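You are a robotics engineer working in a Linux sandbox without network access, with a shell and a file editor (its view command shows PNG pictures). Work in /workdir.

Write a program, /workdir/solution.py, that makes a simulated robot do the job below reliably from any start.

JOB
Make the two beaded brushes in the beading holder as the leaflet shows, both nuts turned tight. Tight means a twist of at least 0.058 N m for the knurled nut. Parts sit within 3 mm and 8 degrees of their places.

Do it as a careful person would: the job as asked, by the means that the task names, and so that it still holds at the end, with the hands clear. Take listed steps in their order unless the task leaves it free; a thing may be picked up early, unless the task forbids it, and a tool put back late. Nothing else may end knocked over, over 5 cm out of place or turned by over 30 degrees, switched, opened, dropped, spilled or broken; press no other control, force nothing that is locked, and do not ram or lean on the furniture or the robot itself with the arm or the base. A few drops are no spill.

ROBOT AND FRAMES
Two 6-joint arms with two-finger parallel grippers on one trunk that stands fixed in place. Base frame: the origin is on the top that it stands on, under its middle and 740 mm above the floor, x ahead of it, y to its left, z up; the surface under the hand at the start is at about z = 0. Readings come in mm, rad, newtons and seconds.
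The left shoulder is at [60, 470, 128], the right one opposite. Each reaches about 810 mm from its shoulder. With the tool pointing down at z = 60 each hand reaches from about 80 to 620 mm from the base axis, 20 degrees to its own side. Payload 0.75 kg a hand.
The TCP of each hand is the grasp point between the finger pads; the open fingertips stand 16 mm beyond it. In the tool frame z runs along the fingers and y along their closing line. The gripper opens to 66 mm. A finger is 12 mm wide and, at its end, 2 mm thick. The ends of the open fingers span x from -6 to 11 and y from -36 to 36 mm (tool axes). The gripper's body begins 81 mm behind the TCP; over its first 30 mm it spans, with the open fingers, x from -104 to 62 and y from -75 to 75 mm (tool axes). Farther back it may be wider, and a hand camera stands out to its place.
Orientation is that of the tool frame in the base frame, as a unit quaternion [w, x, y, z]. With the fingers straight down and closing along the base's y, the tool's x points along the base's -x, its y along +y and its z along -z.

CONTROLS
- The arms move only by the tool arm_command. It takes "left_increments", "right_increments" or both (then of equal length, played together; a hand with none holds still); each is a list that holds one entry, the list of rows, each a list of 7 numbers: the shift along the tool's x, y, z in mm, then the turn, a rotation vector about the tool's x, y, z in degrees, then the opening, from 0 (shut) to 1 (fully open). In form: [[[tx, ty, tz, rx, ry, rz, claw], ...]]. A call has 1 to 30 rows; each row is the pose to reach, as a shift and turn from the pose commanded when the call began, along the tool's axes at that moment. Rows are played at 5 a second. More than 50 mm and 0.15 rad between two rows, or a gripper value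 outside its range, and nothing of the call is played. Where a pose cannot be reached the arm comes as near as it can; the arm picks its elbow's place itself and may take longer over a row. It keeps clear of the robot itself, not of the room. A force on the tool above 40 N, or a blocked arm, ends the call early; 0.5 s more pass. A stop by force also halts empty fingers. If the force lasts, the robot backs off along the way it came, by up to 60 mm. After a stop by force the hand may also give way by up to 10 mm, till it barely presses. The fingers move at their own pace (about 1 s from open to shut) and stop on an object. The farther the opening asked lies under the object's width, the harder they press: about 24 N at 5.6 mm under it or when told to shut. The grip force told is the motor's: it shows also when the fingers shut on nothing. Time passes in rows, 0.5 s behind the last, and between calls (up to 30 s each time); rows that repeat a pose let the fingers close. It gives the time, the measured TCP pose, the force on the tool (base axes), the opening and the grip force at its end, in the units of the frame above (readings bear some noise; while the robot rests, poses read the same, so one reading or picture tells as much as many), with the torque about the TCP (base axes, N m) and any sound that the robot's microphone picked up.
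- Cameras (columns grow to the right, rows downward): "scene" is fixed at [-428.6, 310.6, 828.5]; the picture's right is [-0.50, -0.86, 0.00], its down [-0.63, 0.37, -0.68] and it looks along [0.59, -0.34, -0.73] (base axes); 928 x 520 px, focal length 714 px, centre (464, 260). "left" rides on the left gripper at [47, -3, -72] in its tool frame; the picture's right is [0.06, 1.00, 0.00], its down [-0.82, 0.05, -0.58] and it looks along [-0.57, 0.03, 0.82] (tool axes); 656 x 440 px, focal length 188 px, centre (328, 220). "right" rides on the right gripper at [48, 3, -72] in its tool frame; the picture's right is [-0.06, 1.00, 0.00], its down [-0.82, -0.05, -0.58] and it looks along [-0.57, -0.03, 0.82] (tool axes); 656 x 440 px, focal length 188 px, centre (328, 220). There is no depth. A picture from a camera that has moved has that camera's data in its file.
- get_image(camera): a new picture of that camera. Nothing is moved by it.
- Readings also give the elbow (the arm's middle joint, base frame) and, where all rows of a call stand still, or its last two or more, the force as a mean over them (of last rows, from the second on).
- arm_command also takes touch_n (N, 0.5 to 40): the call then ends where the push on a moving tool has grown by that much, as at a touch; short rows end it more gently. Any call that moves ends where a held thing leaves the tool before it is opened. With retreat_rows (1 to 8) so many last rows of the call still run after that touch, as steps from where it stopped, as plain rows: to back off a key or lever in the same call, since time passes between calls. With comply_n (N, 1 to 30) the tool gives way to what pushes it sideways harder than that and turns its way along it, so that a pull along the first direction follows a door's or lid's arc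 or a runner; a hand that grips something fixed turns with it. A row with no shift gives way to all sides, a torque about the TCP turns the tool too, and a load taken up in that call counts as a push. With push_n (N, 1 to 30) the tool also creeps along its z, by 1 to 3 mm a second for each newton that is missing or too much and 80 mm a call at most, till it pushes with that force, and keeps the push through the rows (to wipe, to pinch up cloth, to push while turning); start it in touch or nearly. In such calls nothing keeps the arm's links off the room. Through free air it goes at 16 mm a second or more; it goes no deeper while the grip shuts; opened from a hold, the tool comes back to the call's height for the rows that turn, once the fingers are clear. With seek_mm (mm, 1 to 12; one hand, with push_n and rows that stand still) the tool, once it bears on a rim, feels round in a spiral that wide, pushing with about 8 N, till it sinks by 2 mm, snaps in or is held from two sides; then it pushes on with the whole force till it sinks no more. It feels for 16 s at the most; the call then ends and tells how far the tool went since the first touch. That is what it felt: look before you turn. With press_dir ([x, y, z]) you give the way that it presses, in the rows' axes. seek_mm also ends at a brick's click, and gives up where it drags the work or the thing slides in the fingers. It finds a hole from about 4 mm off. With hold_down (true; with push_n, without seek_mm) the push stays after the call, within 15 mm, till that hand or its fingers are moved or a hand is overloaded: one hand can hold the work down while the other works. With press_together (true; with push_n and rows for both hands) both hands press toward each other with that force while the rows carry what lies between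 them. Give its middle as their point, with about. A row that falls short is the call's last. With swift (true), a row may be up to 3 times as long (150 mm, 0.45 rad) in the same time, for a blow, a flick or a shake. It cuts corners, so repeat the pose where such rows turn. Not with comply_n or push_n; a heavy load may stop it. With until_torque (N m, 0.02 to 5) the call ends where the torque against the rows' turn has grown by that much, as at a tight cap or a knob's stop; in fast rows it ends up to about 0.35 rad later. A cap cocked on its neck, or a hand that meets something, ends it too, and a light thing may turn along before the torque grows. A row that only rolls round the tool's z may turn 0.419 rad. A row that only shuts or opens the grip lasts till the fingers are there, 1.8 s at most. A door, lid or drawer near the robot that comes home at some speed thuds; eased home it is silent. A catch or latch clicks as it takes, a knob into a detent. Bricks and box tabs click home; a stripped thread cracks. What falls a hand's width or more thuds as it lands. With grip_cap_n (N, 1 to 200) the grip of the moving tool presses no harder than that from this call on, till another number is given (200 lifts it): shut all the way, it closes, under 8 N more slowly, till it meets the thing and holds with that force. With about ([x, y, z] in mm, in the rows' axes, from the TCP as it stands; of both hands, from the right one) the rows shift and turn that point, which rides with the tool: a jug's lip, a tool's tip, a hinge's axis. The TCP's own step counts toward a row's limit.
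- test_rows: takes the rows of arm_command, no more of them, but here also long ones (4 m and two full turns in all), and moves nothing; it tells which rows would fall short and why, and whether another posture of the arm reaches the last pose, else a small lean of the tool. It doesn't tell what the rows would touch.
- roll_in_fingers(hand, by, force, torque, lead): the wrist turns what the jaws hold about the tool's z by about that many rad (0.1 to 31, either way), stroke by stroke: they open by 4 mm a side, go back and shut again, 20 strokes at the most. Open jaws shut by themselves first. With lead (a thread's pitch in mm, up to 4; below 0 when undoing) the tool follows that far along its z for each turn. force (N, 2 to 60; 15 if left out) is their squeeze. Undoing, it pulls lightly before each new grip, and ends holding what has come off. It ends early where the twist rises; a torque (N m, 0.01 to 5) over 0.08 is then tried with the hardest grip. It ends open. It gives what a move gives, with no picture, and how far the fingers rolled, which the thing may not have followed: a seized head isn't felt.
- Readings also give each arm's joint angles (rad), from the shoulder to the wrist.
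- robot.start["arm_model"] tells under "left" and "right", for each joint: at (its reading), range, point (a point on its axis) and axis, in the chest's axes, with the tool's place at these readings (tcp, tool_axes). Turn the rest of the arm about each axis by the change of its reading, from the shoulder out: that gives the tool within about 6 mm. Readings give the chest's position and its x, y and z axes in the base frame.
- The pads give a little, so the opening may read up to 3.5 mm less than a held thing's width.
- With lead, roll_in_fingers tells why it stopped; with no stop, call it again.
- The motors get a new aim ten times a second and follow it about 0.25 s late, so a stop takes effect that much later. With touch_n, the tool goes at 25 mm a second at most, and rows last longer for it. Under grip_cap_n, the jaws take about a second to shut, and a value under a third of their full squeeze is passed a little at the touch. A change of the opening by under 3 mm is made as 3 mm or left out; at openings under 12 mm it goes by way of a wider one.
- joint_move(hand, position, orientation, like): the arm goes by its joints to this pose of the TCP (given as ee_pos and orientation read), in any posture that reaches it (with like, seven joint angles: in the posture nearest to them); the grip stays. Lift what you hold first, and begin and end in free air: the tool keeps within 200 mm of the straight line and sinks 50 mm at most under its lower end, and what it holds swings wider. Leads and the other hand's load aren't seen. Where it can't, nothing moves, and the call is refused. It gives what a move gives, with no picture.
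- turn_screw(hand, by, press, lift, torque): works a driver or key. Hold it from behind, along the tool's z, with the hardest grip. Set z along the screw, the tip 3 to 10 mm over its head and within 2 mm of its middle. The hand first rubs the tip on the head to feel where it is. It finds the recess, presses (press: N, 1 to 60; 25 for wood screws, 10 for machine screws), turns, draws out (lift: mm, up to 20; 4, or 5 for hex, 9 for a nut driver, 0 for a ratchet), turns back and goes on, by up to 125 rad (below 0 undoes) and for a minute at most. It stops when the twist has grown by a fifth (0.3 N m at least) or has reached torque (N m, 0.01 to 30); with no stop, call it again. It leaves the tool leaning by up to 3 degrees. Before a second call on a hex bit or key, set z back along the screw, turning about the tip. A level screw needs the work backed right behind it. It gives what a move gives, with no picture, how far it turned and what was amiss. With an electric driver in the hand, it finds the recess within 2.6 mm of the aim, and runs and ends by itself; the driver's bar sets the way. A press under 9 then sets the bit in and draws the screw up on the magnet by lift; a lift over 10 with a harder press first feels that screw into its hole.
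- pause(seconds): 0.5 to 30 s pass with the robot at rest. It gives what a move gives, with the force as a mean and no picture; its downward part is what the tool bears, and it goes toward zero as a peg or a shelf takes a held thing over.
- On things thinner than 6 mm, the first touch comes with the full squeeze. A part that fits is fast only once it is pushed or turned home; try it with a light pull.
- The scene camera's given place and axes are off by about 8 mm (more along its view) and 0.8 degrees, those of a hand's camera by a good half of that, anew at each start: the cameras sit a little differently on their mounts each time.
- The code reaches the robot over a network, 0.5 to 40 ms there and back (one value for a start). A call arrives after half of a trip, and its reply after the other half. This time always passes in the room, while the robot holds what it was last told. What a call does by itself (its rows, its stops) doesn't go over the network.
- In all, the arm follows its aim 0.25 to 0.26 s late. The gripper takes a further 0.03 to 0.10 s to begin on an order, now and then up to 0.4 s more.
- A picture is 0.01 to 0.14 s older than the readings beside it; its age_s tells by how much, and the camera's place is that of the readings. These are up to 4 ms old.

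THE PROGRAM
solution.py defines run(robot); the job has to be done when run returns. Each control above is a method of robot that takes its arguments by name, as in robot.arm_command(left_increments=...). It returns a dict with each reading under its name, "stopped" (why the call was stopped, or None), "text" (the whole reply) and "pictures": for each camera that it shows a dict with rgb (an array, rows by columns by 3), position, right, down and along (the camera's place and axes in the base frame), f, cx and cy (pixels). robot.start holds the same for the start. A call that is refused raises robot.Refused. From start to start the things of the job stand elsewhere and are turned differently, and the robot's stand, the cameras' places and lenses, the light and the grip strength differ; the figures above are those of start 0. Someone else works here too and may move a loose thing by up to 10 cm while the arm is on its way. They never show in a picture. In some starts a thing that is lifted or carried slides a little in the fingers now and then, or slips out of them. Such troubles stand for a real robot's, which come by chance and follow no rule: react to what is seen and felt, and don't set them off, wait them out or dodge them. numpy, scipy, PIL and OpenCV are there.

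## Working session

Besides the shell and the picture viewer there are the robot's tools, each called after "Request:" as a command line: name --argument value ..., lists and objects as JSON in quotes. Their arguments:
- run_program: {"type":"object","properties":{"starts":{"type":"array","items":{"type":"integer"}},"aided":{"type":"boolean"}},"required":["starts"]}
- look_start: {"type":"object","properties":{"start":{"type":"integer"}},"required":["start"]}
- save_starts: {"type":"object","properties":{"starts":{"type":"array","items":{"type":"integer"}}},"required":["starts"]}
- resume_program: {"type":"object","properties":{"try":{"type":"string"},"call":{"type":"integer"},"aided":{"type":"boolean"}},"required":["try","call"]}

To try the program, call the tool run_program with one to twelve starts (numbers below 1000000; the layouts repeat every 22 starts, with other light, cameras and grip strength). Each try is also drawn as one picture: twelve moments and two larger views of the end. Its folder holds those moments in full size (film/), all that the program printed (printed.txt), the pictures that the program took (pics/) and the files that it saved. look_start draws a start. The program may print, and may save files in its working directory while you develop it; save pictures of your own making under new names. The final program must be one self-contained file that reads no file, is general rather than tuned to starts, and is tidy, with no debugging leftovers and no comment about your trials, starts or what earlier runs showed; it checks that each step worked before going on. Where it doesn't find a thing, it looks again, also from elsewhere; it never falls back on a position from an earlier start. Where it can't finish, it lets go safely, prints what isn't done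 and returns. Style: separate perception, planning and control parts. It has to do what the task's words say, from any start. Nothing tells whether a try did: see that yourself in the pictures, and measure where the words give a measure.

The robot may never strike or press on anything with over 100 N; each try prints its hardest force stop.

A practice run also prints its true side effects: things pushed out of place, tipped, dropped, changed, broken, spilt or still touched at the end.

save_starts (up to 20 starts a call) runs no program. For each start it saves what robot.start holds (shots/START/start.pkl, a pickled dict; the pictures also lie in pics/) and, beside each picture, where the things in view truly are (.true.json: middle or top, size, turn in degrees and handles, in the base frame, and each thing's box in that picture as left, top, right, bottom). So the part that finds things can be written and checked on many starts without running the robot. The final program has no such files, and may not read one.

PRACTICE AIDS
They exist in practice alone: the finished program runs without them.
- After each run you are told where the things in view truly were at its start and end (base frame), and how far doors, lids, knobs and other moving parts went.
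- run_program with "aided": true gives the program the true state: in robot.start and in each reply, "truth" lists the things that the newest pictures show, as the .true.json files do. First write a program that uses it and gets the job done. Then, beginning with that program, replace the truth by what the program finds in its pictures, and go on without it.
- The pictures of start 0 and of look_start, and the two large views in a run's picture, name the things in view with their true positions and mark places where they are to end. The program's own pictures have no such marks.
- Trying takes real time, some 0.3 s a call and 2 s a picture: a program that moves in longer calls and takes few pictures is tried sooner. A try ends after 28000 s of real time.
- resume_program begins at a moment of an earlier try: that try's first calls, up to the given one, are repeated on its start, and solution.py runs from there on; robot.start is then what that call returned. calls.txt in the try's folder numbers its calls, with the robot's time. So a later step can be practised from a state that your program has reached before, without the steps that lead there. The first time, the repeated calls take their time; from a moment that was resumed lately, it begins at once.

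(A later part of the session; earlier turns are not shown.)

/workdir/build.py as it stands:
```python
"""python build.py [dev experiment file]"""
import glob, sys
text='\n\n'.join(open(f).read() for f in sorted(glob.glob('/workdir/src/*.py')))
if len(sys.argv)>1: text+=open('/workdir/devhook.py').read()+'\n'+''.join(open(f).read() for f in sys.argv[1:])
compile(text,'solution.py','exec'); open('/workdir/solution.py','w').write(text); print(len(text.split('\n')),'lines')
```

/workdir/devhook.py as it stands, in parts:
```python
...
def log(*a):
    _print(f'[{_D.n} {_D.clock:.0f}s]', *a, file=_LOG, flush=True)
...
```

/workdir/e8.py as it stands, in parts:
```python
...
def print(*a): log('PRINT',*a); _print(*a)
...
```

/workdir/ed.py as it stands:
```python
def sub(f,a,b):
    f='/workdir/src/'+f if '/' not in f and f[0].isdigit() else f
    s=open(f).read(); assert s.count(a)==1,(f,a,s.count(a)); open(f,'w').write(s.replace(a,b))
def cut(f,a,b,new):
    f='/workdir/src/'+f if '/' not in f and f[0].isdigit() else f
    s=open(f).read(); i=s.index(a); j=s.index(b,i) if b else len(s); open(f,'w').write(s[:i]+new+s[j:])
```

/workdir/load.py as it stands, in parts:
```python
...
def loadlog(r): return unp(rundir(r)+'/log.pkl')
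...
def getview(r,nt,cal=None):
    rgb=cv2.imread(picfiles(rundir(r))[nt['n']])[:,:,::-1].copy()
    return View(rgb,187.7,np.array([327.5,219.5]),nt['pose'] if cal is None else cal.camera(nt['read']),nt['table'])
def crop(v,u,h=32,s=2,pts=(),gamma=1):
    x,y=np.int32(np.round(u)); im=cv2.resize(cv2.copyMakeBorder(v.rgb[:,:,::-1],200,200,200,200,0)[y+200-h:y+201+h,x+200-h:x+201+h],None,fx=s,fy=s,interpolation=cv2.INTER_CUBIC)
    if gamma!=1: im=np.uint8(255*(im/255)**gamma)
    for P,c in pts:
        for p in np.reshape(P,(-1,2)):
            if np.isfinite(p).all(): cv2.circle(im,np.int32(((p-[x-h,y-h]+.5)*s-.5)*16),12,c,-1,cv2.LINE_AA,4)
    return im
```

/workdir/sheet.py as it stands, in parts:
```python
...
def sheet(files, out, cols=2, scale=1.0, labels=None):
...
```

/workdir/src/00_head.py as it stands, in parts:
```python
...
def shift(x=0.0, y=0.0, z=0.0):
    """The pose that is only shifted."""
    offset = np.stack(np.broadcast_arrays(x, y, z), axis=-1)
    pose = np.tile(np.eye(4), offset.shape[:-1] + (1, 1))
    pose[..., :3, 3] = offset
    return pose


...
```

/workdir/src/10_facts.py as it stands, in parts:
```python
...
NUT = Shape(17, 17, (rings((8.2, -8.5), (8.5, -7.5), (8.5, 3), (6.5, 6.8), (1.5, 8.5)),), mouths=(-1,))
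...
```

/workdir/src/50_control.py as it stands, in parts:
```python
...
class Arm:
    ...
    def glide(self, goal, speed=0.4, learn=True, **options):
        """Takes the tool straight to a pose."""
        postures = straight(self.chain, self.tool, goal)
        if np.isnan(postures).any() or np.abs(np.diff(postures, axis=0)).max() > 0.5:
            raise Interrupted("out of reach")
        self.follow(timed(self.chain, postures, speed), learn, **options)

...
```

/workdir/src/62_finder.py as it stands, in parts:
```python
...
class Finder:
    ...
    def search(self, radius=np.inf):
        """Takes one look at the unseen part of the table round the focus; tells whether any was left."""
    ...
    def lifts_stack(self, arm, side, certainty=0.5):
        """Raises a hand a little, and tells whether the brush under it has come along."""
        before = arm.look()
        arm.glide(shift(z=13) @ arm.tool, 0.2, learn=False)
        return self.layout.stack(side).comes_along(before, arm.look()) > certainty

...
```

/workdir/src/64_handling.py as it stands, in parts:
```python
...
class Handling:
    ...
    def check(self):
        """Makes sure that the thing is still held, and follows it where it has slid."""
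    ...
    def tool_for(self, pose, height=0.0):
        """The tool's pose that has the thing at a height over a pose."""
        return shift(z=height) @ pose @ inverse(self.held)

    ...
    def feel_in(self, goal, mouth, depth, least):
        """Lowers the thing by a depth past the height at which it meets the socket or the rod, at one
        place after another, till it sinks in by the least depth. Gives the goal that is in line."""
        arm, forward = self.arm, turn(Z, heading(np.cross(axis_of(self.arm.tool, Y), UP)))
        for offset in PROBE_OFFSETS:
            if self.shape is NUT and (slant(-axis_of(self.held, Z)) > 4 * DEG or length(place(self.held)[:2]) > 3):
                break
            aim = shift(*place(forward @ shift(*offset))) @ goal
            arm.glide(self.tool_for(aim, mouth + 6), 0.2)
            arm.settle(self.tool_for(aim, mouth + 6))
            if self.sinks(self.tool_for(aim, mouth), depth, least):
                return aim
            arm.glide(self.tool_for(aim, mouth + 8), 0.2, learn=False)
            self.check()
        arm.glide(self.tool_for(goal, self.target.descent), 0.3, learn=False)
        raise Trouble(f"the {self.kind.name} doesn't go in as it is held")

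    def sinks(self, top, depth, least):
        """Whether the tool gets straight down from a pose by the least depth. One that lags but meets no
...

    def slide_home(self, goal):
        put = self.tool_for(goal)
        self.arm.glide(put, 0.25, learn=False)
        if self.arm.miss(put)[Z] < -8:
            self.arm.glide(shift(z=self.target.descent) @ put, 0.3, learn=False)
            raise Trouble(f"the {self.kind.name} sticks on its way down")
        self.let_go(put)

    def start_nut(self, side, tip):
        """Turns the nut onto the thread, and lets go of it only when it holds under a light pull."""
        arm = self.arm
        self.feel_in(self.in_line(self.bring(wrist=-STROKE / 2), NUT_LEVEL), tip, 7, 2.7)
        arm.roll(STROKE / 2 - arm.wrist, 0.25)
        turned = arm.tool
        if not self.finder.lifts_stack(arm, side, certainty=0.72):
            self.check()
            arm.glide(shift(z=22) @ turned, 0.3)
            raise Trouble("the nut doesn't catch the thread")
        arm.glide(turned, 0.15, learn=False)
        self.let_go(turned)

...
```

View /workdir/v/a.png

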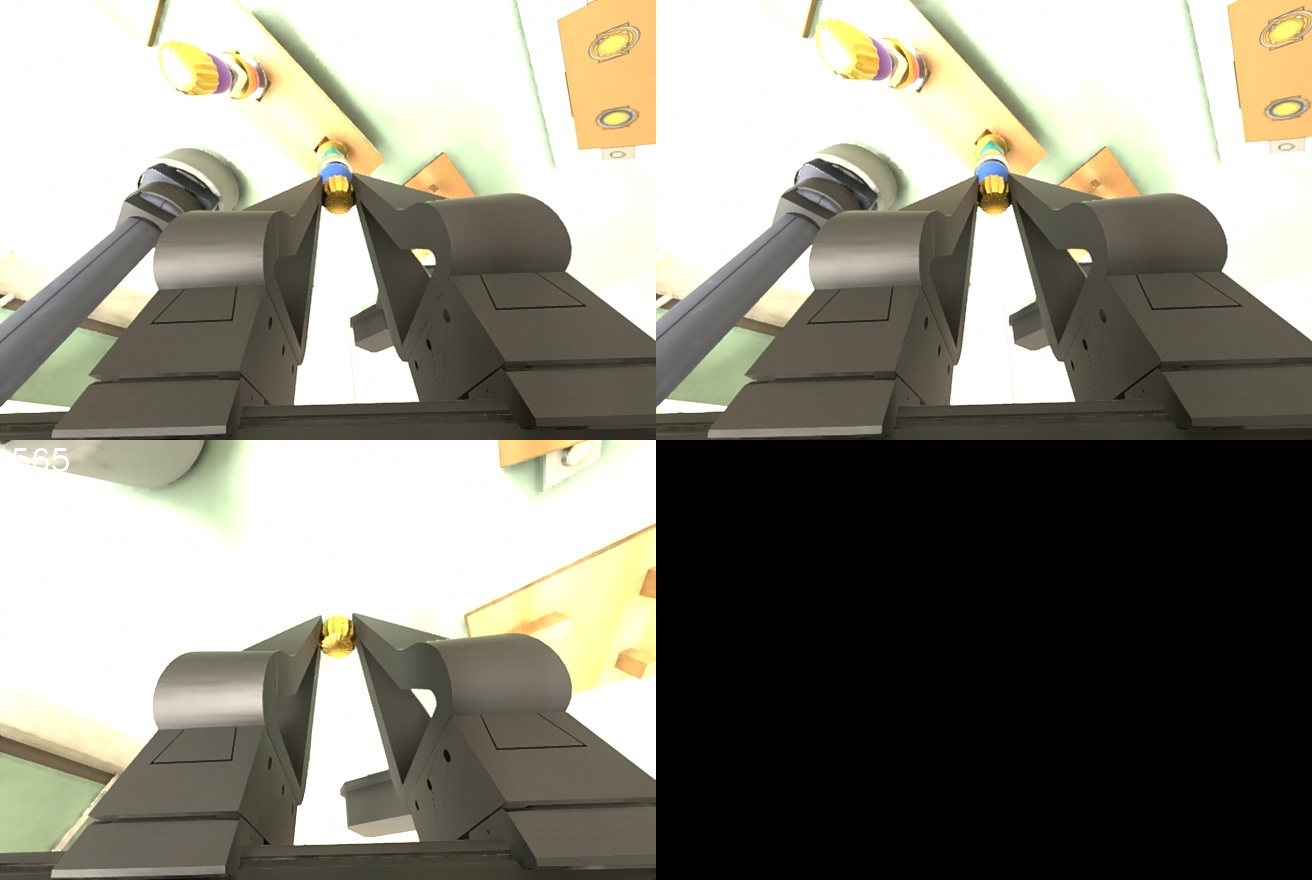

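```bash
cd /workdir && sed -n 217,221p runs/034_start140/log.txt | cut -c1-200; grep -n "PROBE knurled" runs/034_*/log.txt | cut -c1-150 | grep -v False; python - <<'E'
from load import *
r='034_start140'; calls,notes=loadlog(r)
ims=[]
for n in notes:
    if n['kind']=='view' and n['n'] in (481,485,491,497,517,536,557,590,594,596):
        v=getview(r,n); im=crop(v,(335,175),55,3); cv2.putText(im,f"{n['n']} z{n['tool'][2,3]:.0f}",(5,25),0,.8,(0,0,255),2); ims.append(im)
sheet(ims,'v/a.png',5)
E
cat src/35_stack.py src/66_nut.py
```

```text
[590 880s] offset [ 1.4 -0.1  0. ]
[592 884s] PROBE knurled nut True [-0.3  0.2  3.7] 12.4
[593 889s]   roll 5.34 wrist 2.74 twist 0.02
[596 890s] along 0.83597153 []
[600 894s] mounted right 5 True no truth
runs/034_start140/log.txt:148:[364 547s] PROBE knurled nut True [-0.4 -0.8  2.7] 13.8
runs/034_start140/log.txt:218:[592 884s] PROBE knurled nut True [-0.3  0.2  3.7] 12.4
runs/034_start265/log.txt:132:[331 509s] PROBE knurled nut True [-0.1  0.5  4. ] 13.1
runs/034_start265/log.txt:181:[525 797s] PROBE knurled nut True [-0.  -0.7  5.5] 15.0
runs/034_start266/log.txt:138:[346 502s] PROBE knurled nut True [0.  0.5 5.2] 12.9
runs/034_start266/log.txt:181:[523 764s] PROBE knurled nut True [-0.3 -1.1  4.4] 15.9
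runs/034_start281/log.txt:134:[312 471s] PROBE knurled nut True [0.2 1.3 3.8] 12.9
runs/034_start281/log.txt:168:[421 660s] PROBE knurled nut True [-1.  -1.2  3.7] 14.0
# ======================================================================================================
# PERCEPTION: what stands in the holder
# ======================================================================================================

CUBE_YAWS = np.arange(-45, 45, 2) * DEG


@dataclass
class Stack:
    """The brush and the parts on it, at one side of a station."""
    station: np.ndarray
    side: str

    def seat(self, level):
        return self.station @ seat(self.side, level)

    def shown(self, level):
        """What shows of a thing at its seat: of a brush its collar, and of a bead no bore."""
        kind, piece = RECIPE[self.side][level], 0 if level else 2
        return Kind(kind.name, replace(kind.shape, pieces=(kind.shape.pieces[piece],), mouths=()), (kind.tints[piece],))

    def has(self, view, level):
        """Whether a picture shows this level's part. Gold may glare. Silver and white may look dark or
        glaring, but they hide the golden things and the wood beneath them."""
        kind = self.shown(level)
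        pose = fit_shape([view], kind, self.seat(level), (1, 1, 1, 0.003, 0.003, 0.2)).pose
        pixels = view.project(carry(pose, inner_points(kind.shape.corners)))
        colours = Colours(sample(view.colour, pixels))
        if kind.tint == "pale":
            return np.mean(colours.are("golden") | colours.backdrop | colours.black) < 0.3
        return np.mean(colours.are(kind.tint) | ((sample(view.glare, pixels) > 0.5) & (kind.tint == "golden"))) > 0.4

    def offset(self, view, level, cover):
        """How far a picture shows this level's part from its seat; a held thing's corners cover some of it."""
        match = fit_shape([view], self.shown(level), self.seat(level), (2, 2, 0.3, 0.003, 0.003, 0.2), covers=[cover])
        offset = place(match.pose) - place(self.seat(level))
        return offset * (match.outline > 0.4 and length(offset) < 3.5)

    def comes_along(self, before, after):
        """How sure it is, from 0 to 1, that the beads have moved with the camera from one picture to the next."""
        foot = place(self.seat(0))
        facing = on_table(*foot[:2], heading(before.eye - foot), foot[Z])
        points = carry(facing, grid(9, (-4, -2, 0, 2, 4), np.arange(0, stack_height(self.side, NUT_LEVEL) - 6, 1.5)))
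        colours = sample(before.colour, before.project(points))
        moved, stayed = (contrast(colours, sample(after.colour, view.project(points))).mean() for view in (before, after))
        return stayed / (moved + stayed + 1e-9)

    def cube_support(self, view):
        """For each of CUBE_YAWS, how well a picture's edges bear out the cube's outline, at the place and
        the size that suit it best. The parts above hide some of it."""
        level, support = CUBE_LEVELS[self.side], np.zeros(len(CUBE_YAWS))
        covers = [carry(self.seat(upper), 1.12 * self.shown(upper).shape.corners) for upper in range(level + 1, NUT_LEVEL + 1)]
        middle, steps = view.project([place(self.seat(level))]), np.arange(-6, 6.1, 0.75)
        moves, sizes = grid(steps, steps)[:, None], np.linspace(0.92, 1.08, 5)[:, None, None, None]
        for k, pose in enumerate(self.seat(level) @ turn(Z, CUBE_YAWS)):
            for _, _, pixels, normals in outline(view, self.shown(level), pose, covers):
                pixels = middle + sizes * (pixels - middle) + moves
                edges = contrast(sample(view.colour, pixels - normals), sample(view.colour, pixels + normals))
                support[k] = np.mean(edges / (edges + 30), axis=-1).max()
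        return support

    def cube_skew(self, views):
        """How far the cube is turned from square with the holder, anticlockwise from above; None where
        the pictures leave that open."""
        support = ndimage.gaussian_filter1d(sum(map(self.cube_support, views)), 1.2, mode="wrap")
        if not support.max() > 1.15 * support.min():
            return None
        weights = np.maximum(support - 0.98 * support.max(), 0)
        return np.angle(weights @ np.exp(4j * CUBE_YAWS)) / 4
# ======================================================================================================
# JOB: turning what is on a rod
# ======================================================================================================

class Screwing:
    """Turns the nut on one brush. The brush turns along with it, as far as its socket lets it."""
    AIMED_TWIST = 1.8 * TIGHT_TWIST
    FINE_STEP = 0.08
    OPENING = NUT.width + 19

    def __init__(self, bench, finder, side):
        self.bench, self.finder, self.side = bench, finder, side
        hand, self.centre = bench.planner.screwing_arm(side)
        self.arm, self.friction = bench.arms[hand], None

    def tool_at(self, wrist):
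        """The upright tool round the nut, with the wrist at an angle."""
        posture = self.arm.chain.solve(self.centre)
        posture[5] = self.arm.chain.mirror * wrist
        return self.arm.chain.tool(posture)

    @contextmanager
    def at_nut(self):
        """Has the hand round the nut for a while."""
        arm = self.arm
        arm.opening = self.OPENING
        self.bench.go(arm, arm.chain.solve(shift(z=HOVER) @ self.tool_at(0.0)))
        if self.friction is None:
            self.friction = np.mean([self.step() for _ in range(8)][1:])
        try:
            arm.glide(self.tool_at(arm.wrist), 0.3)
            yield
        finally:
            self.let_go()

    def let_go(self):
        """Opens the fingers wide and draws them up, once it is sure that the nut doesn't cling to one."""
        arm, down = self.arm, self.arm.tool
        for opening in (50.0, FULL_OPENING):
            arm.grip(opening)
            if not self.finder.lifts_stack(arm, self.side):
                break
            arm.glide(down, 0.15, learn=False)
        arm.glide(shift(z=HOVER) @ down)

    def step(self):
        """Turns on a little and gives the twist then, with the wrist's friction in it."""
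        self.arm.roll(self.FINE_STEP)
        return self.arm.twist()

    def regrip(self, wrist):
        arm = self.arm
        arm.grip(self.OPENING)
        arm.restore_aim()
        arm.roll(wrist - arm.wrist)
        arm.settle(self.tool_at(wrist), 0.7, 1.2)
        if not NUT.width - 4 < arm.grip(0.0) < NUT.width + 2:
            raise Trouble("the fingers don't find the nut")

    def stroke(self):
        """One long stroke; tells whether it met resistance."""
        self.regrip(-STROKE / 2)
        try:
            self.arm.roll(STROKE, 0.25, until_torque=0.04)
        except Interrupted:
            return True
        return False

    def fine_stroke(self):
        """Turns on in small steps; tells whether the twist has got to its aim."""
        self.regrip(-1.5)
        twists = []
        for _ in range(32):
            twists.append(self.step() - self.friction)
            if len(twists) > 2 and np.mean(twists[-3:]) > self.AIMED_TWIST:
                return True
        return False

    def tighten(self, is_down=False, yaw=None):
        """Runs the nut down and tightens it. That leaves the brush at its clockwise stop, unless a yaw is
        given to turn it back to."""
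        with self.at_nut():
            for number in range(12):
                if ((is_down and number == 0) or self.stroke()) and self.fine_stroke():
                    if yaw is not None:
                        self.arm.roll(-SOCKET_PLAY - self.AIMED_TWIST / WRIST_STIFFNESS - yaw, 0.1)
                    return
            raise Trouble("the nut doesn't get tight")

    def loosen(self, stop):
        """Frees the beads, and leaves the brush at the stop that has this yaw."""
        with self.at_nut():
            self.regrip(1.0)
            self.arm.roll(-2.0, 0.15)
            if stop < 0:
                self.arm.roll(2 * SOCKET_PLAY + 0.15, 0.1)


class Squaring:
    """Sets a finished brush and its cube square with the holder. The brush's head is hidden, so its yaw
    is told by how far the cube has turned since the brush stood at its stop. A small skew between the two
    is shared. For a larger one the cube is turned on the rod under a loosened nut, with the brush at the
    stop toward which the cube drags it."""
    GOOD, SHARED = 5 * DEG, 7 * DEG

    def __init__(self, screwing):
        self.screwing, self.bench, self.finder, self.side = screwing, screwing.bench, screwing.finder, screwing.side

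    def run(self):
        """Begins with the brush at its clockwise stop; tells whether both have ended square."""
        for attempt in range(4):
            if attempt:
                self.screwing.tighten(is_down=True)
            on_rod = self.square_on_rod()
            self.screwing.tighten(is_down=True, yaw=np.clip(-on_rod / 2, -self.GOOD, self.GOOD))
            skew = self.finder.cube_skew(self.side)
            if max(abs(skew), abs(skew - on_rod)) < self.GOOD + attempt * 0.5 * DEG:
                return True
        return False

    def square_on_rod(self):
        """Gives the skew that is left between the cube and the brush."""
        for attempt in range(3):
            on_rod = wrap(self.finder.cube_skew(self.side) + SOCKET_PLAY, 90 * DEG)
            if abs(on_rod) < self.SHARED or attempt == 2 or not self.turn_back(on_rod):
                return on_rod
            self.screwing.tighten(is_down=True)

    def turn_back(self, on_rod):
        """Turns the cube back by its skew against the brush, in stages where one arm can't do it all.
        Tells whether it was turned."""
        stop, is_loose, is_turned = -np.sign(on_rod) * SOCKET_PLAY, False, False
        for _ in range(3):
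            transfer = self.bench.planner.cube_turning(self.side, stop + on_rod, stop)
            if transfer is None:
                break
            if not is_loose:
                self.screwing.loosen(stop)
                is_loose = True
            if not self.turn_cube(transfer):
                break
            on_rod, is_turned = gap(self.bench.layout.station, transfer.target.poses[0])[3 + Z] - stop, True
            if abs(on_rod) < 4 * DEG:
                break
        return is_turned

    def turn_cube(self, transfer):
        """Tells whether the arm could get to the cube."""
        arm, take = self.bench.arms[transfer.hand], transfer.take
        arm.opening = SIDE_OPENING
        try:
            self.bench.go(arm, arm.chain.solve(shift(z=SIDE_HOVER) @ take))
        except Interrupted:
            return False
        try:
            arm.glide(shift(z=10) @ take)
            arm.glide(take, 0.2)
            arm.settle(take, 0.8, 1.2)
            arm.grip(CUBE.width - 4)
            arm.glide(transfer.put, 0.15, learn=False)
        finally:
            arm.grip(SIDE_OPENING)
            arm.glide(shift(z=SIDE_HOVER) @ arm.tool)
        return True
```

View /workdir/v/a.png

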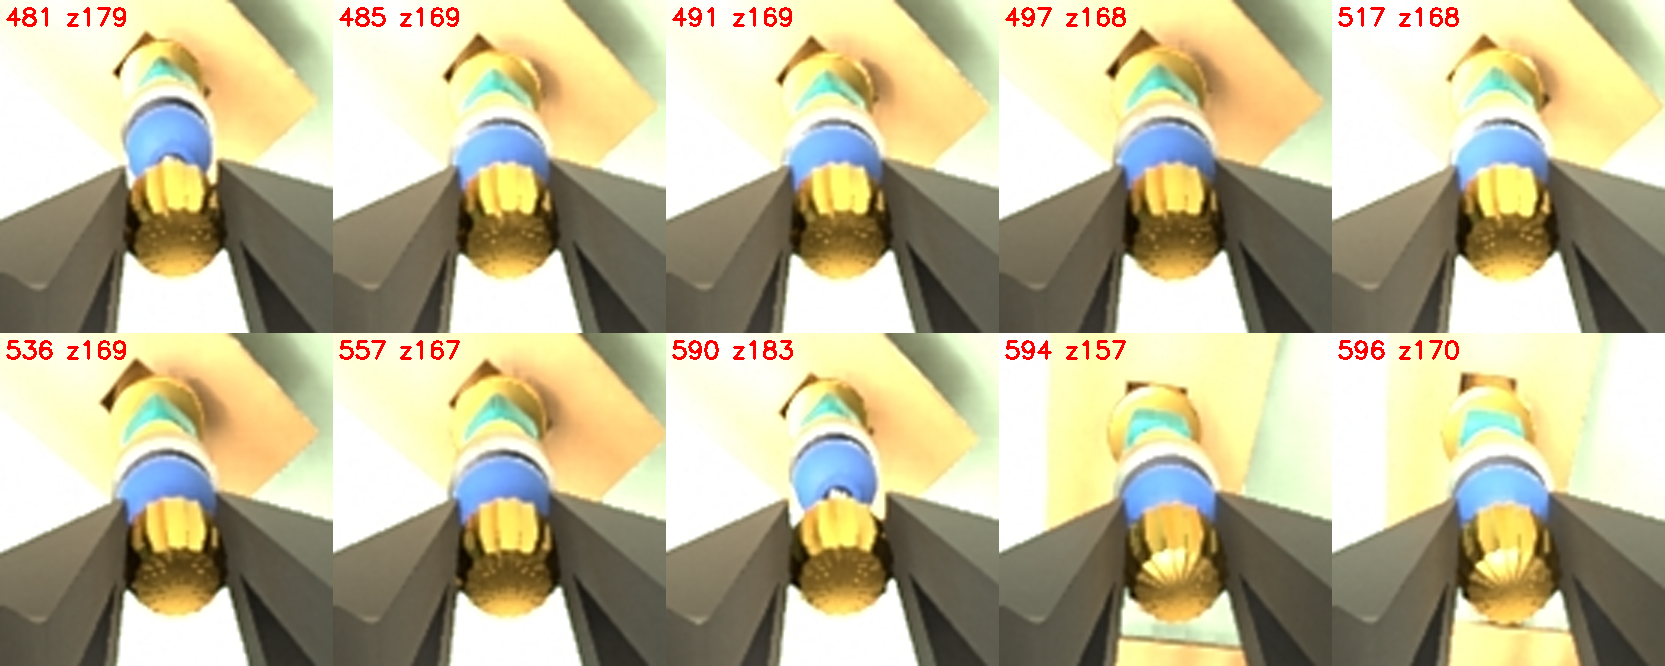

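```bash
cd /workdir && python - <<'E'
import glob,re
on=[];off=[];pr=[]
for f in sorted(glob.glob('runs/0[23]*/log.txt')):
    L=open(f).read().split('\n')
    for i,l in enumerate(L):
        if ' along ' in l:
            try: v=float(l.split(' along ')[1].split()[0])
            except: continue
            if i>1 and 'PROBE knurled' in L[i-2]: on.append((round(v,2),f[5:-8],'TROUBLE' if any('catch' in x for x in L[i:i+4]) else ''))
            else: off.append((round(v,2),f[5:-8]))
        if 'PROBE knurled' in l:
            m=re.search(r'nut (\w+) \[(.*)\] (\S+)',l); pr.append((float(m[2].split()[2]),m[1],f[5:-8]))
print(len(on),sorted(on)[:25]); print(len(off),sorted(off)[-15:])
import numpy as np
print(np.histogram([p[0] for p in pr if p[1]=='True'],np.arange(2,9))); print([p for p in pr if p[1]=='False' and '034_start140' not in p[2]])
E
cat p1.py | head -60
```

```text
30 [(0.74, '033_start130', ''), (0.8, '034_start140', ''), (0.84, '034_start140', ''), (0.85, '033_start132', ''), (0.85, '033_start139', ''), (0.87, '034_start266', ''), (0.89, '034_start266', ''), (0.9, '033_start133', ''), (0.91, '034_start265', ''), (0.92, '033_start138', ''), (0.92, '033_start139', ''), (0.92, '034_start281', ''), (0.93, '033_start133', ''), (0.93, '033_start134', ''), (0.94, '033_start132', ''), (0.94, '033_start134', ''), (0.94, '033_start135', ''), (0.94, '033_start135', ''), (0.94, '033_start137', ''), (0.94, '034_start281', ''), (0.95, '033_start130', ''), (0.95, '033_start131', ''), (0.95, '033_start136', ''), (0.95, '033_start137', ''), (0.95, '033_start138', '')]
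80 [(0.16, '033_start134'), (0.16, '033_start137'), (0.16, '033_start138'), (0.16, '034_start281'), (0.17, '033_start132'), (0.17, '033_start132'), (0.17, '033_start138'), (0.17, '034_start140'), (0.18, '033_start131'), (0.18, '033_start138'), (0.19, '033_start132'), (0.2, '033_start132'), (0.2, '034_start265'), (0.22, '034_start140'), (0.25, '034_start140')]
(array([ 4, 59, 29,  4,  0,  1]), array([2, 3, 4, 5, 6, 7, 8]))
[(2.1, 'False', '024_start17'), (1.0, 'False', '027_start117'), (1.1, 'False', '027_start117'), (1.8, 'False', '034_start265'), (2.0, 'False', '034_start265'), (2.4, 'False', '034_start265')]
from ed import *
sub('src/35_stack.py','''    def comes_along(self, before, after):
        """Whether the beads have moved with the camera from one picture to the next, rather than stayed."""''','''    def comes_along(self, before, after):
        """How sure it is, from 0 to 1, that the beads have moved with the camera from one picture to the next."""''')
sub('src/35_stack.py','        return moved < stayed\n','        return stayed / (moved + stayed + 1e-9)\n')
sub('src/62_finder.py','''    def lifts_stack(self, arm, side):
        """Raises a hand a little, and tells whether the brush under it has come along."""
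        before = arm.look()
        arm.glide(shift(z=13) @ arm.tool, 0.2, learn=False)
        return self.layout.stack(side).comes_along(before, arm.look())''','''    def lifts_stack(self, arm, side, certainty=0.5):
        """Raises a hand a little, and tells whether the brush under it has come along."""
        before = arm.look()
        arm.glide(shift(z=13) @ arm.tool, 0.2, learn=False)
        return self.layout.stack(side).comes_along(before, arm.look()) > certainty''')
cut('src/64_handling.py','''        arm = self.arm
        for _ in range(3):
            self.feel_in(self.in_line(self.bring(wrist=-STROKE / 2)''','''    # ---- after a trouble''','''        arm = self.arm
        self.feel_in(self.in_line(self.bring(wrist=-STROKE / 2), NUT_LEVEL), tip, 7, 2.7)
        arm.roll(STROKE / 2 - arm.wrist, 0.25)
        turned = arm.tool
        if not self.finder.lifts_stack(arm, side, certainty=0.72):
            self.check()
            arm.glide(shift(z=22) @ turned, 0.3)
            raise Trouble("the nut doesn't catch the thread")
        arm.glide(turned, 0.15, learn=False)
        self.let_go(turned)

''')
sub('src/64_handling.py','''        """Whether the tool gets down from a pose by the least depth. One that lags but meets no force is
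        sent farther."""''','''        """Whether the tool gets straight down from a pose by the least depth. One that lags but meets no
        force is sent farther."""''')
sub('src/64_handling.py','''            if self.arm.miss(top)[Z] > least:
                return True
''','''            miss = self.arm.miss(top)
            if miss[Z] > least:
                return length(miss[:2]) < 4.5
''')
```

```bash
cd /workdir && grep -n "Trouble" runs/032*/log.txt runs/033*/log.txt | cut -c1-170 | grep -i "nut"; ls -la t6[5-9].py t7[01].py; head -30 t68.py t69.py t70.py | cut -c1-220
```

```text
runs/032_start121/log.txt:132:[317 460s] PRINT Trouble with the knurled nut: the way down isn't free.
runs/032_start121/log.txt:136:[327 477s] PRINT Trouble with the knurled nut: the way down isn't free.
runs/032_start123/log.txt:128:[294 430s] PRINT Trouble with the knurled nut: the way down isn't free.
runs/032_start123/log.txt:132:[304 454s] PRINT Trouble with the knurled nut: the way down isn't free.
runs/032_start123/log.txt:221:[550 867s] PRINT Trouble with the knurled nut: the nut doesn't catch the thread.
runs/032_start125/log.txt:118:[284 412s] PRINT Trouble with the knurled nut: the way down isn't free.
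runs/032_start125/log.txt:122:[294 429s] PRINT Trouble with the knurled nut: the way down isn't free.
runs/032_start127/log.txt:163:[454 689s] PRINT Trouble with the knurled nut: the way down isn't free.
runs/033_start131/log.txt:136:[332 515s] PRINT Trouble with the knurled nut: the way down isn't free.
runs/033_start134/log.txt:175:[448 702s] PRINT Trouble with the knurled nut: the knurled nut doesn't go in as it is held.
-rw-r--r-- 1 agent agent 1150 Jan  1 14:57 t65.py
-rw-r--r-- 1 agent agent  930 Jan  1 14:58 t66.py
-rw-r--r-- 1 agent agent  376 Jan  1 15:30 t67.py
-rw-r--r-- 1 agent agent  771 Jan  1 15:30 t68.py
-rw-r--r-- 1 agent agent  671 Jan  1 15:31 t69.py
-rw-r--r-- 1 agent agent  938 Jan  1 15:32 t70.py
-rw-r--r-- 1 agent agent 1365 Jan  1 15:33 t71.py
==> t68.py <==
from load import *
import os,re
S={}
for d in glob.glob('shots/*')+glob.glob('runs/*'):
    s=int(re.search(r'(\d+)$',d)[1])
    fs={c:glob.glob(d+f'/pics/000_{c}.png') for c in('left','right','scene')}
    if all(fs.values()) and (s not in S or 'shots' in d): S[s]=fs
rows=[]
for s,fs in sorted(S.items()):
    r=[s,s%22]
    for c in fs:
        im=cv2.imread(fs[c][0])[:,:,::-1]; r+=[table_colour(im.copy())[1],(im[...,1]>250).mean()*100,np.median(im[380:420,20:120])]
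    rows.append(r)
rows=np.array(rows); print(len(rows))
for k,n in((2,'left'),(5,'right'),(8,'scene')):
    print(n,np.percentile(rows[:,k],[0,5,25,50,75,95,100])); print(rows[np.argsort(-rows[:,k])[:8]].round(0)); print(rows[np.argsort(rows[:,k])[:3]].round(0))
print(rows[rows[:,1]==8].round(0))

==> t69.py <==
from load import *
ims=[cv2.imread(f'shots/{s}/pics/000_{c}.png') if s not in(122,) else cv2.imread(f'runs/032_start{s}/pics/000_{c}.png') for s,c in((265,'right'),(265,'left'),(122,'left'),(266,'left'))]
sheet(ims,'v/a.png',2)
im=cv2.imread('runs/033_start140/pics/034_right.png')[:,:,::-1]
for y in range(20,180,12): print([tuple(int(v) for v in im[y,x]) for x in range(100,300,25)])
im=cv2.imread('runs/033_start140/pics/037_right.png')[:,:,::-1]
print()
for y in range(70,150,10): print([tuple(int(v) for v in im[y,x]) for x in (300,330,350,380,400,430,500,540,560,590)])
im=cv2.imread('runs/033_start140/pics/012_left.png')[:,:,::-1]; print(table_colour(im.copy()))

==> t70.py <==
from load import *
import os,re
S={}
for d in sorted(glob.glob('shots/*'))+sorted(glob.glob('runs/*')):
    s=int(re.search(r'(\d+)$',d)[1])
    if os.path.exists(d+'/pics/000_left.png') and ('runs' not in d or int(d[5:8]) not in (28,29,30,31)): S.setdefault(s,[d,False]); S[s][1]|='runs' in d
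rows=[]
for s,(d,ran) in sorted(S.items()):
    for c in('left','right'):
        im=cv2.imread(d+f'/pics/000_{c}.png').mean(2); dark=im<0.45*np.percentile(im[:170],50)
        rows.append((dark[170:].mean(),s,c,ran,d))
rows.sort()
for r in rows[:5]+rows[-14:]: print(r)
ims=[cv2.imread(r[4]+f'/pics/000_{r[2]}.png') for r in rows[:3]+rows[-6:]]
sheet([cv2.resize(i,None,fx=.6,fy=.6) for i in ims],'v/a.png',3)
for s in (265,266,264,259):
    st=pickle.load(open(f'shots/{s}/start.pkl','rb'))
    for c in('left','right'): print(s,c,place(inverse(reading_pose(st,c))@picture_pose(st['pictures'][c])),st['pictures'][c]['f'],st[c+'_grip_width'])
```

```bash
cd /workdir && sed -n 185,240p runs/032_start123/log.txt | cut -c1-170; sed -n 165,180p runs/033_start134/log.txt | cut -c1-170;  sed -n 120,136p runs/034_start265/log.txt | cut -c1-170; sed -n 172,184p runs/034_start265/log.txt | cut -c1-170; cat t65.py t66.py
```

```text
[473 729s] held [-5.  -0.2  4.1 -0.1 -3.9  0. ] w 15.8 blind: no truth
[473 729s] PRINT The knurled nut seems to have slid in the fingers.
[478 744s] held [ 0.2 -0.  -0.3 -0.1 -4.1 -0. ] w 15.8 blind: no truth
[478 744s] offset [-0.2 -0.1 -0. ]
[483 749s] PROBE knurled nut True [-0.4 -1.8  7.1] 16.2
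[484 754s]   roll 5.58 wrist 2.74 twist 0.0
[487 756s] along True []
[491 760s] mounted right 5 False no truth
[493 762s] mounted right 5 False no truth
[497 772s] mounted right 5 False no truth
[499 775s] search True [163.   7. 144.] 0.1
[501 779s] search True [163.   7. 144.] 0.19
[505 786s] inspect knurled nut [166.  65.  76.] -> knurled nut [164.5  64.4  76.2] q 0.68 no truth
[505 786s] == knurled nut left cost 39 right take [164.5  64.4  86.2] yaw 75 slant 0 put [163.1   7.4 154.5] yaw 75 slant 0
[508 799s] again knurled nut [165.3  65.5  76.1] o 0.28 b 0.50 no truth [ 0.8  1.1 -0.  -0.  -0.  -0. ]
[512 802s] grip 0.0 16.3
[513 802s] held None w 16.3 blind: no truth
[515 804s] held [ 0.1 -0.4 -2.9  0.   6.4  0. ] w 16.3 blind: no truth
[517 807s] held [ 0.1 -0.6 -2.3  0.1  2.6 -0. ] w 16.3 blind: no truth
[517 807s] offset [ 0.2 -0.6 -0.1]
[519 810s] PROBE knurled nut True [0.3 1.7 4.1] 14.5
[520 815s]   roll 5.44 wrist 2.75 twist 0.01
[523 816s] along False []
[524 816s] held [ 0.9 -0.1 -5.1 -0.   4.6  0. ] w 15.8 blind: no truth
[529 831s] held [-0.6 -0.8 -2.6  0.   3.5 -0. ] w 15.8 blind: no truth
[529 831s] offset [-0.1 -0.5 -0. ]
[532 835s] PROBE knurled nut True [0.  0.2 4.3] 3.3
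[533 840s]   roll 5.44 wrist 2.74 twist -0.01
[536 841s] along False []
[537 841s] held [ 0.3  0.  -4.5  0.   2.9  0. ] w 15.8 blind: no truth
[542 857s] held None w 15.8 blind: no truth
[542 857s] offset [ 0.2 -0.7 -0. ]
[544 860s] PROBE knurled nut True [-0.7  2.   4.3] 12.2
[545 865s]   roll 5.43 wrist 2.74 twist 0.01
[548 866s] along False []
[549 866s] held [ 1.  -0.1 -5.4  0.1  4.5  0. ] w 15.8 blind: no truth
[550 867s] PRINT Trouble with the knurled nut: the nut doesn't catch the thread.
[553 872s] held [ 0.5 -0.1 -4.9  0.   1.7  0. ] w 15.8 blind: no truth
[563 890s] inspect knurled nut [ 23. 150.   9.] -> knurled nut [ 24.7 150.5   8.8] q 0.98 no truth
[563 890s] == knurled nut left cost 56 None take [ 21.6 155.7  19.3] yaw -60 slant 49 put [ 46.1 219.3  14.5] yaw -75 slant 41
[565 894s] again knurled nut [ 24.1 151.    8.6] o 0.77 b 1.00 no truth [ 0.2  0.3  0.7  1.6  0.  -0. ]
[569 898s] grip 0.0 16.3
[570 898s] held [-0.8  0.1 -0.8 -0.   1.1 -0. ] w 16.3 blind: no truth
[572 900s] held [ 0.3 -0.1  0.5  0.1  1.3  0.2] w 16.3 blind: no truth
[575 906s] held [ 1.   0.1 -1.1 -0.  -2.2 -0. ] w 16.3 blind: no truth
[583 918s] inspect knurled nut [ 43. 230.   9.] -> knurled nut [ 42.5 230.5   8.7] q 1.12 no truth
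[583 918s] == knurled nut left cost 0 right take [ 42.5 230.5  18.7] yaw -165 slant 0 put [163.1   7.4 154.5] yaw -150 slant 0
[585 921s] again knurled nut [ 42.5 230.4   8.5] o 0.78 b 1.00 no truth [ 0.  -0.1 -0.2 -0.  -0.  -0. ]
[589 925s] grip 0.0 15.8
[590 925s] held [-1.2  0.1 -1.1 -0.   0.2 -0. ] w 15.8 blind: no truth
[592 927s] held [ 1.5 -0.1 -1.9 -0.1 -0.4 -0. ] w 15.8 blind: no truth
[596 938s] held [ 0.6  0.1 -0.3  0.1  3.3 -0. ] w 15.8 blind: no truth
[596 938s] offset [ 0.5 -1.2 -0.1]
[601 944s] PROBE knurled nut True [0.1 0.8 4.6] 12.0
[602 949s]   roll 5.43 wrist 2.74 twist 0.01
[605 950s] along True []
[430 671s] cube 2 skew -0.5 []
[430 671s] CHECKPOINT right5 call 430
[435 683s] inspect knurled nut [  28. -160.    9.] -> knurled nut [  29.2 -160.1    8.7] q 1.06 no truth
[435 683s] == knurled nut right cost 0 right take [  29.2 -160.1   18.7] yaw 120 slant 0 put [164.9   5.9 154.5] yaw 104 slant 0
[437 689s] again knurled nut [  29.5 -159.9    8.5] o 0.80 b 0.94 no truth [ 0.3  0.2 -0.2 -0.  -0.  -0. ]
[441 693s] grip 0.0 16.0
[442 693s] held [-1.6  0.  -2.  -0.   0.6  0. ] w 16.0 blind: no truth
[444 695s] held [ 1.2  0.1 -1.3 -0.   2.4  0. ] w 16.0 blind: no truth
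[447 702s] held [ 1.9  0.2 -2.3 -0.1 -1.  -0. ] w 16.0 blind: no truth
[447 702s] offset [ 0.2 -0.3 -0.1]
[448 702s] PRINT Trouble with the knurled nut: the knurled nut doesn't go in as it is held.
[451 706s] held [ 1.2  0.  -1.3 -0.1 -0.9 -0. ] w 16.0 blind: no truth
[461 725s] inspect knurled nut [285. -13.   9.] -> knurled nut [283.8 -13.    8.4] q 0.93 no truth
[461 725s] == knurled nut right cost 0 right take [283.8 -13.   18.4] yaw 105 slant 0 put [164.9   5.9 154.5] yaw 119 slant 0
[464 734s] again knurled nut [284.8 -12.4   8.5] o 0.80 b 1.00 no truth [ 1.   0.7  0.2 -0.  -0.  -0. ]
[469 739s] grip 0.0 16.7
[301 457s] grip 0.0 16.5
[302 457s] held [-0.1 -0.1 -3.4  0.  -0.5  0. ] w 16.5 blind: no truth
[304 459s] held [ 1.6 -0.1 -2.3 -0.   0.4 -0. ] w 16.5 blind: no truth
[306 462s] held [ 0.8 -0.2 -1.3 -0.1  4.6  0. ] w 16.5 blind: no truth
[315 481s] inspect knurled nut [303. -50.   8.] -> knurled nut [300.6 -50.2   8.7] q 0.89 no truth
[315 481s] == knurled nut left cost 5 left take [300.6 -50.2  18.7] yaw 180 slant 0 put [162.7  92.4 154.5] yaw 165 slant 0
[318 489s] again knurled nut [300.6 -50.1   8.5] o 0.80 b 0.85 no truth [ 0.1  0.1 -0.2 -0.  -0.   0. ]
[322 493s] grip 0.0 15.8
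[323 493s] held [-0.2  0.1 -1.  -0.   1.5  0. ] w 15.8 blind: no truth
[325 494s] held [ 1.4 -0.  -1.6 -0.   1.2 -0. ] w 15.8 blind: no truth
[329 506s] held [ 1.5 -0.  -1.8  0.   1.   0. ] w 15.8 blind: no truth
[329 506s] offset [0.3 0.8 0. ]
[331 509s] PROBE knurled nut True [-0.1  0.5  4. ] 13.1
[332 514s]   roll 5.32 wrist 2.74 twist 0.02
[335 516s] along 0.9104608 []
[339 519s] mounted left 5 True no truth
[355 539s] grip 0.0 15.8
[497 768s] held [-0.5 -0.1 -2.6  0.  -3.3  0. ] w 15.8 blind: no truth
[499 773s] held [-1.4 -0.1 -2.2  0.1  4.1 -0. ] w 15.8 blind: no truth
[499 773s] offset [-1.6 -0.9 -0. ]
[506 780s] PROBE knurled nut False [ 0.1 -0.7  1.8] 18.0
[508 781s] held [-1.  -0.  -4.4 -0.   4.  -0. ] w 15.5 blind: no truth
[513 786s] PROBE knurled nut False [ 0.2 -0.9  2. ] 17.0
[515 787s] held [-0.8 -0.1 -5.1 -0.1  2.8  0. ] w 15.5 blind: no truth
[518 791s] PROBE knurled nut False [ 0.1 -0.9  2.4] 10.6
[520 792s] held [-1.  -0.2 -4.2 -0.1  1.3 -0. ] w 15.5 blind: no truth
[525 797s] PROBE knurled nut True [-0.  -0.7  5.5] 15.0
[526 802s]   roll 5.32 wrist 2.74 twist -0.0
[529 803s] along 0.95719534 []
[533 807s] mounted right 5 True no truth
from load import *
import collections
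out=[]
for d in sorted(glob.glob('runs/02[4-7]_*')+glob.glob('runs/032_*')):
    try: calls,notes=loadlog(d)
    except Exception: continue
    V=[n for n in notes if n['kind']=='view']
    for n in notes:
        if n['kind']=='along':
            a,b=[x for x in V if x['n']<=n['n']][-2:]
            before,after=getview(d,a),getview(d,b); s=Stack(n['station'],n['side'])
            foot = place(s.seat(0)); facing = on_table(*foot[:2], heading(before.eye - foot), foot[Z])
            points = carry(facing, grid(9, (-4, -2, 0, 2, 4), np.arange(0, stack_height(s.side, NUT_LEVEL) - 6, 1.5)))
            colours = sample(before.colour, before.project(points))
            moved, stayed = (contrast(colours, sample(after.colour, view.project(points))).mean() for view in (before, after))
            out.append((d,n['n'],a['width'],moved,stayed,(after.eye-before.eye)[2]))
pickle.dump(out,open('along.pkl','wb'))
for o in sorted(out,key=lambda o:o[3]/o[4]):
    if o[2]<25: print(o[0],o[1],np.round(o[2:],1),round(o[3]/o[4],2))
r=np.array([o[3]/o[4] for o in out if o[2]>=25]); print(len(r),np.sort(r)[:12])
from load import *
r=sys.argv[1]; calls,notes=loadlog(r); want=list(map(int,sys.argv[2:]))
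V={n['n']:n for n in notes if n['kind']=='view'}
ims=[]
for n in notes:
    if n['kind']=='held' and n['n'] in want:
        v=getview(r,V[n['n']]).seen_from(n['tool']); k=n['thing']; g=n['guess']
        u=v.project([place(g)])[0]; res=[]
        for t in (0,-30,30,-60,60,-90,90):
            g2=shift(*place(g))@turn(Y,t*DEG)@shift(*-place(g))@g
            mt=fit_shape([v],k,g2,(3,0.4,3,0.01,0.15,0.01),None,(8,5,3,2)); res.append(mt)
            print(n['n'],t,round(mt.outline,2),round(mt.bore,2),(gap(shift(*place(g)),mt.pose@inverse(g)@shift(*place(g)))*[1,1,1,57.3,57.3,57.3]).round(1))
        best=max(res,key=lambda m:m.score)
        pts=[(px,(0,255,0)) for _,_,px,_ in outline(v,k,best.pose)]+[(px,(0,0,255)) for _,_,px,_ in outline(v,k,res[0].pose)]
        ims+= [crop(v,u,40,4),crop(v,u,40,4,pts)]
sheet(ims,'v/a.png',4)
```

```bash
cd /workdir && cp -r src old/src_ctx9a && cat > p7.py <<'E'
from ed import *
sub('64_handling.py','''            if self.sinks(self.tool_for(aim, mouth), depth, least):
                return aim
''','''            top = self.tool_for(aim, mouth)
            if self.sinks(top, depth, least) or (self.shape is NUT and self.has_caught(shift(z=-depth) @ top)):
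                return aim
''')
sub('64_handling.py','''    def slide_home(self, goal):''','''    def has_caught(self, pressed):
        """Whether a nut that has hardly sunk holds on to the rod all the same; if so it is pressed on again."""
        if not self.finder.lifts_stack(self.arm, self.target.side):
            return False
        self.arm.glide(pressed, 0.1, learn=False)
        return True

    def slide_home(self, goal):''')
sub('64_handling.py','''        """Turns the nut onto the thread, and lets go of it only when it holds under a light pull."""''','''        """Turns the nut onto the thread, and lets go of it only when it holds under a light pull. Where that
        is in doubt, a second pull decides."""''')
sub('64_handling.py','''        if not self.finder.lifts_stack(arm, side, certainty=0.72):
            self.check()
            arm.glide(shift(z=22) @ turned, 0.3)
''','''        if not any(self.finder.lifts_stack(arm, side, certainty) for certainty in (0.75, 0.5)):
            self.check()
''')
E
python p7.py; echo "RESUME='/workdir/runs/034_start140/ck_right5.pkl'" > x_res.py; python build.py e8.py x_res.py
```

```text
3162 lines
```

Request:
resume_program --try "034_start140" --call 463

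```text
start 140: the program ran to its end; ended at 961 s after 133 calls; force stops 0; side effects: none; picture: runs/035_start140/film.png
truly, at the start (base frame, mm): pink blush brush middle [172.0, -247.0, 26.0], turned -90.0 degrees; pink round bead middle [41.0, 100.0, 9.0], turned -83.0 degrees; gold disc bead middle [55.0, 310.0, 5.0], turned 70.0 degrees; white cube bead middle [258.0, 166.0, 8.0], turned -152.0 degrees; purple barrel bead middle [301.0, 32.0, 10.0], turned -79.0 degrees; brown contour brush middle [172.0, -323.0, 26.0], turned -90.0 degrees; teal cube bead middle [91.0, 25.0, 8.0], turned -138.0 degrees; silver disc bead middle [253.0, -39.0, 5.0], turned 56.0 degrees; blue round bead middle [297.0, 390.0, 9.0], turned -33.0 degrees; knurled nut middle [370.0, -459.0, 9.0], turned -95.0 degrees; knurled nut middle [237.0, -412.0, 9.0], turned -94.0 degrees; leaflet middle [452.0, -147.0, 133.0], turned -95.0 degrees; green cube bead middle [194.0, 171.0, 16.0], turned -90.0 degrees; red round bead middle [136.0, 225.0, 17.0], turned -90.0 degrees; magnifying glass middle [665.0, 500.0, 9.0], turned -70.0 degrees
truly, at the end (base frame, mm): pink blush brush middle [165.0, -8.0, 76.0], turned 91.0 degrees; gold disc bead middle [165.0, -8.0, 95.0], turned 88.0 degrees; white cube bead middle [164.0, -8.0, 108.0], turned 179.0 degrees; purple barrel bead middle [164.0, -8.0, 126.0], turned -99.0 degrees; brown contour brush middle [165.0, -92.0, 76.0], turned -89.0 degrees; teal cube bead middle [164.0, -92.0, 80.0], turned -1.0 degrees; yellow barrel bead middle [165.0, -92.0, 98.0], turned -113.0 degrees; silver disc bead middle [165.0, -92.0, 113.0], turned 67.0 degrees; blue round bead middle [165.0, -92.0, 127.0], turned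 -69.0 degrees; knurled nut middle [165.0, -92.0, 144.0], turned -134.0 degrees; knurled nut middle [165.0, -8.0, 144.0], turned 134.0 degrees; red round bead middle [136.0, 225.0, 17.0], turned -90.0 degrees; green cube bead middle [194.0, 171.0, 16.0], turned -90.0 degrees; leaflet middle [452.0, -147.0, 133.0], turned -95.0 degrees; notebook middle [625.0, -620.0, 7.0], turned -95.0 degrees
Both brushes are made.
calls 596 clock 961 real 276
```

```bash
cd /workdir && head -24 runs/035_start140/log.txt | cut -c1-170; python build.py e8.py
```

```text
[463 0s] CHECKPOINT right5 call 463
[469 727s] inspect knurled nut [ 365. -463.    8.] -> knurled nut [ 367.  -464.     8.3] q 0.90 no truth
[469 727s] == knurled nut right cost 25 right take [ 367.  -464.    18.3] yaw -120 slant 0 put [166.4 -94.1 154.5] yaw -46 slant 0
[472 738s] again knurled nut [ 367.7 -463.4    8.5] o 0.75 b 0.52 no truth [ 0.7  0.6  0.2  0.   0.  -0. ]
[476 742s] grip 0.0 15.9
[477 742s] held [-0.4  0.5  0.8  0.1  3.   0. ] w 15.9 blind: no truth
[479 744s] held [-0.6  0.4  1.   0.1  4.  -0. ] w 15.7 blind: no truth
[483 760s] held [-0.9  0.4  1.9 -0.1  2.8 -0. ] w 15.7 blind: no truth
[483 760s] offset [ 1.  -0.7  0. ]
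[485 764s] PROBE knurled nut False [-1.  -2.2  0.6] 16.9
[488 766s] along 0.91435397 []
[490 773s]   roll 5.34 wrist 2.74 twist 0.05
[493 775s] along 0.9207748 []
[497 779s] mounted right 5 True no truth
[514 800s] grip 0.0 15.7
[515 806s]   roll 5.5 wrist 2.76 twist 0.05
[519 812s] grip 0.0 15.7
[520 818s]   roll 5.5 wrist 2.77 twist 0.03
[526 826s] grip 0.0 15.7
[527 833s]   roll 5.5 wrist 2.76 twist -0.03
[534 841s] grip 0.0 15.7
[535 847s]   roll 5.5 wrist 2.77 twist 0.01
[540 854s] grip 0.0 15.7
[541 860s]   roll 5.5 wrist 2.76 twist 0.03
3161 lines
```

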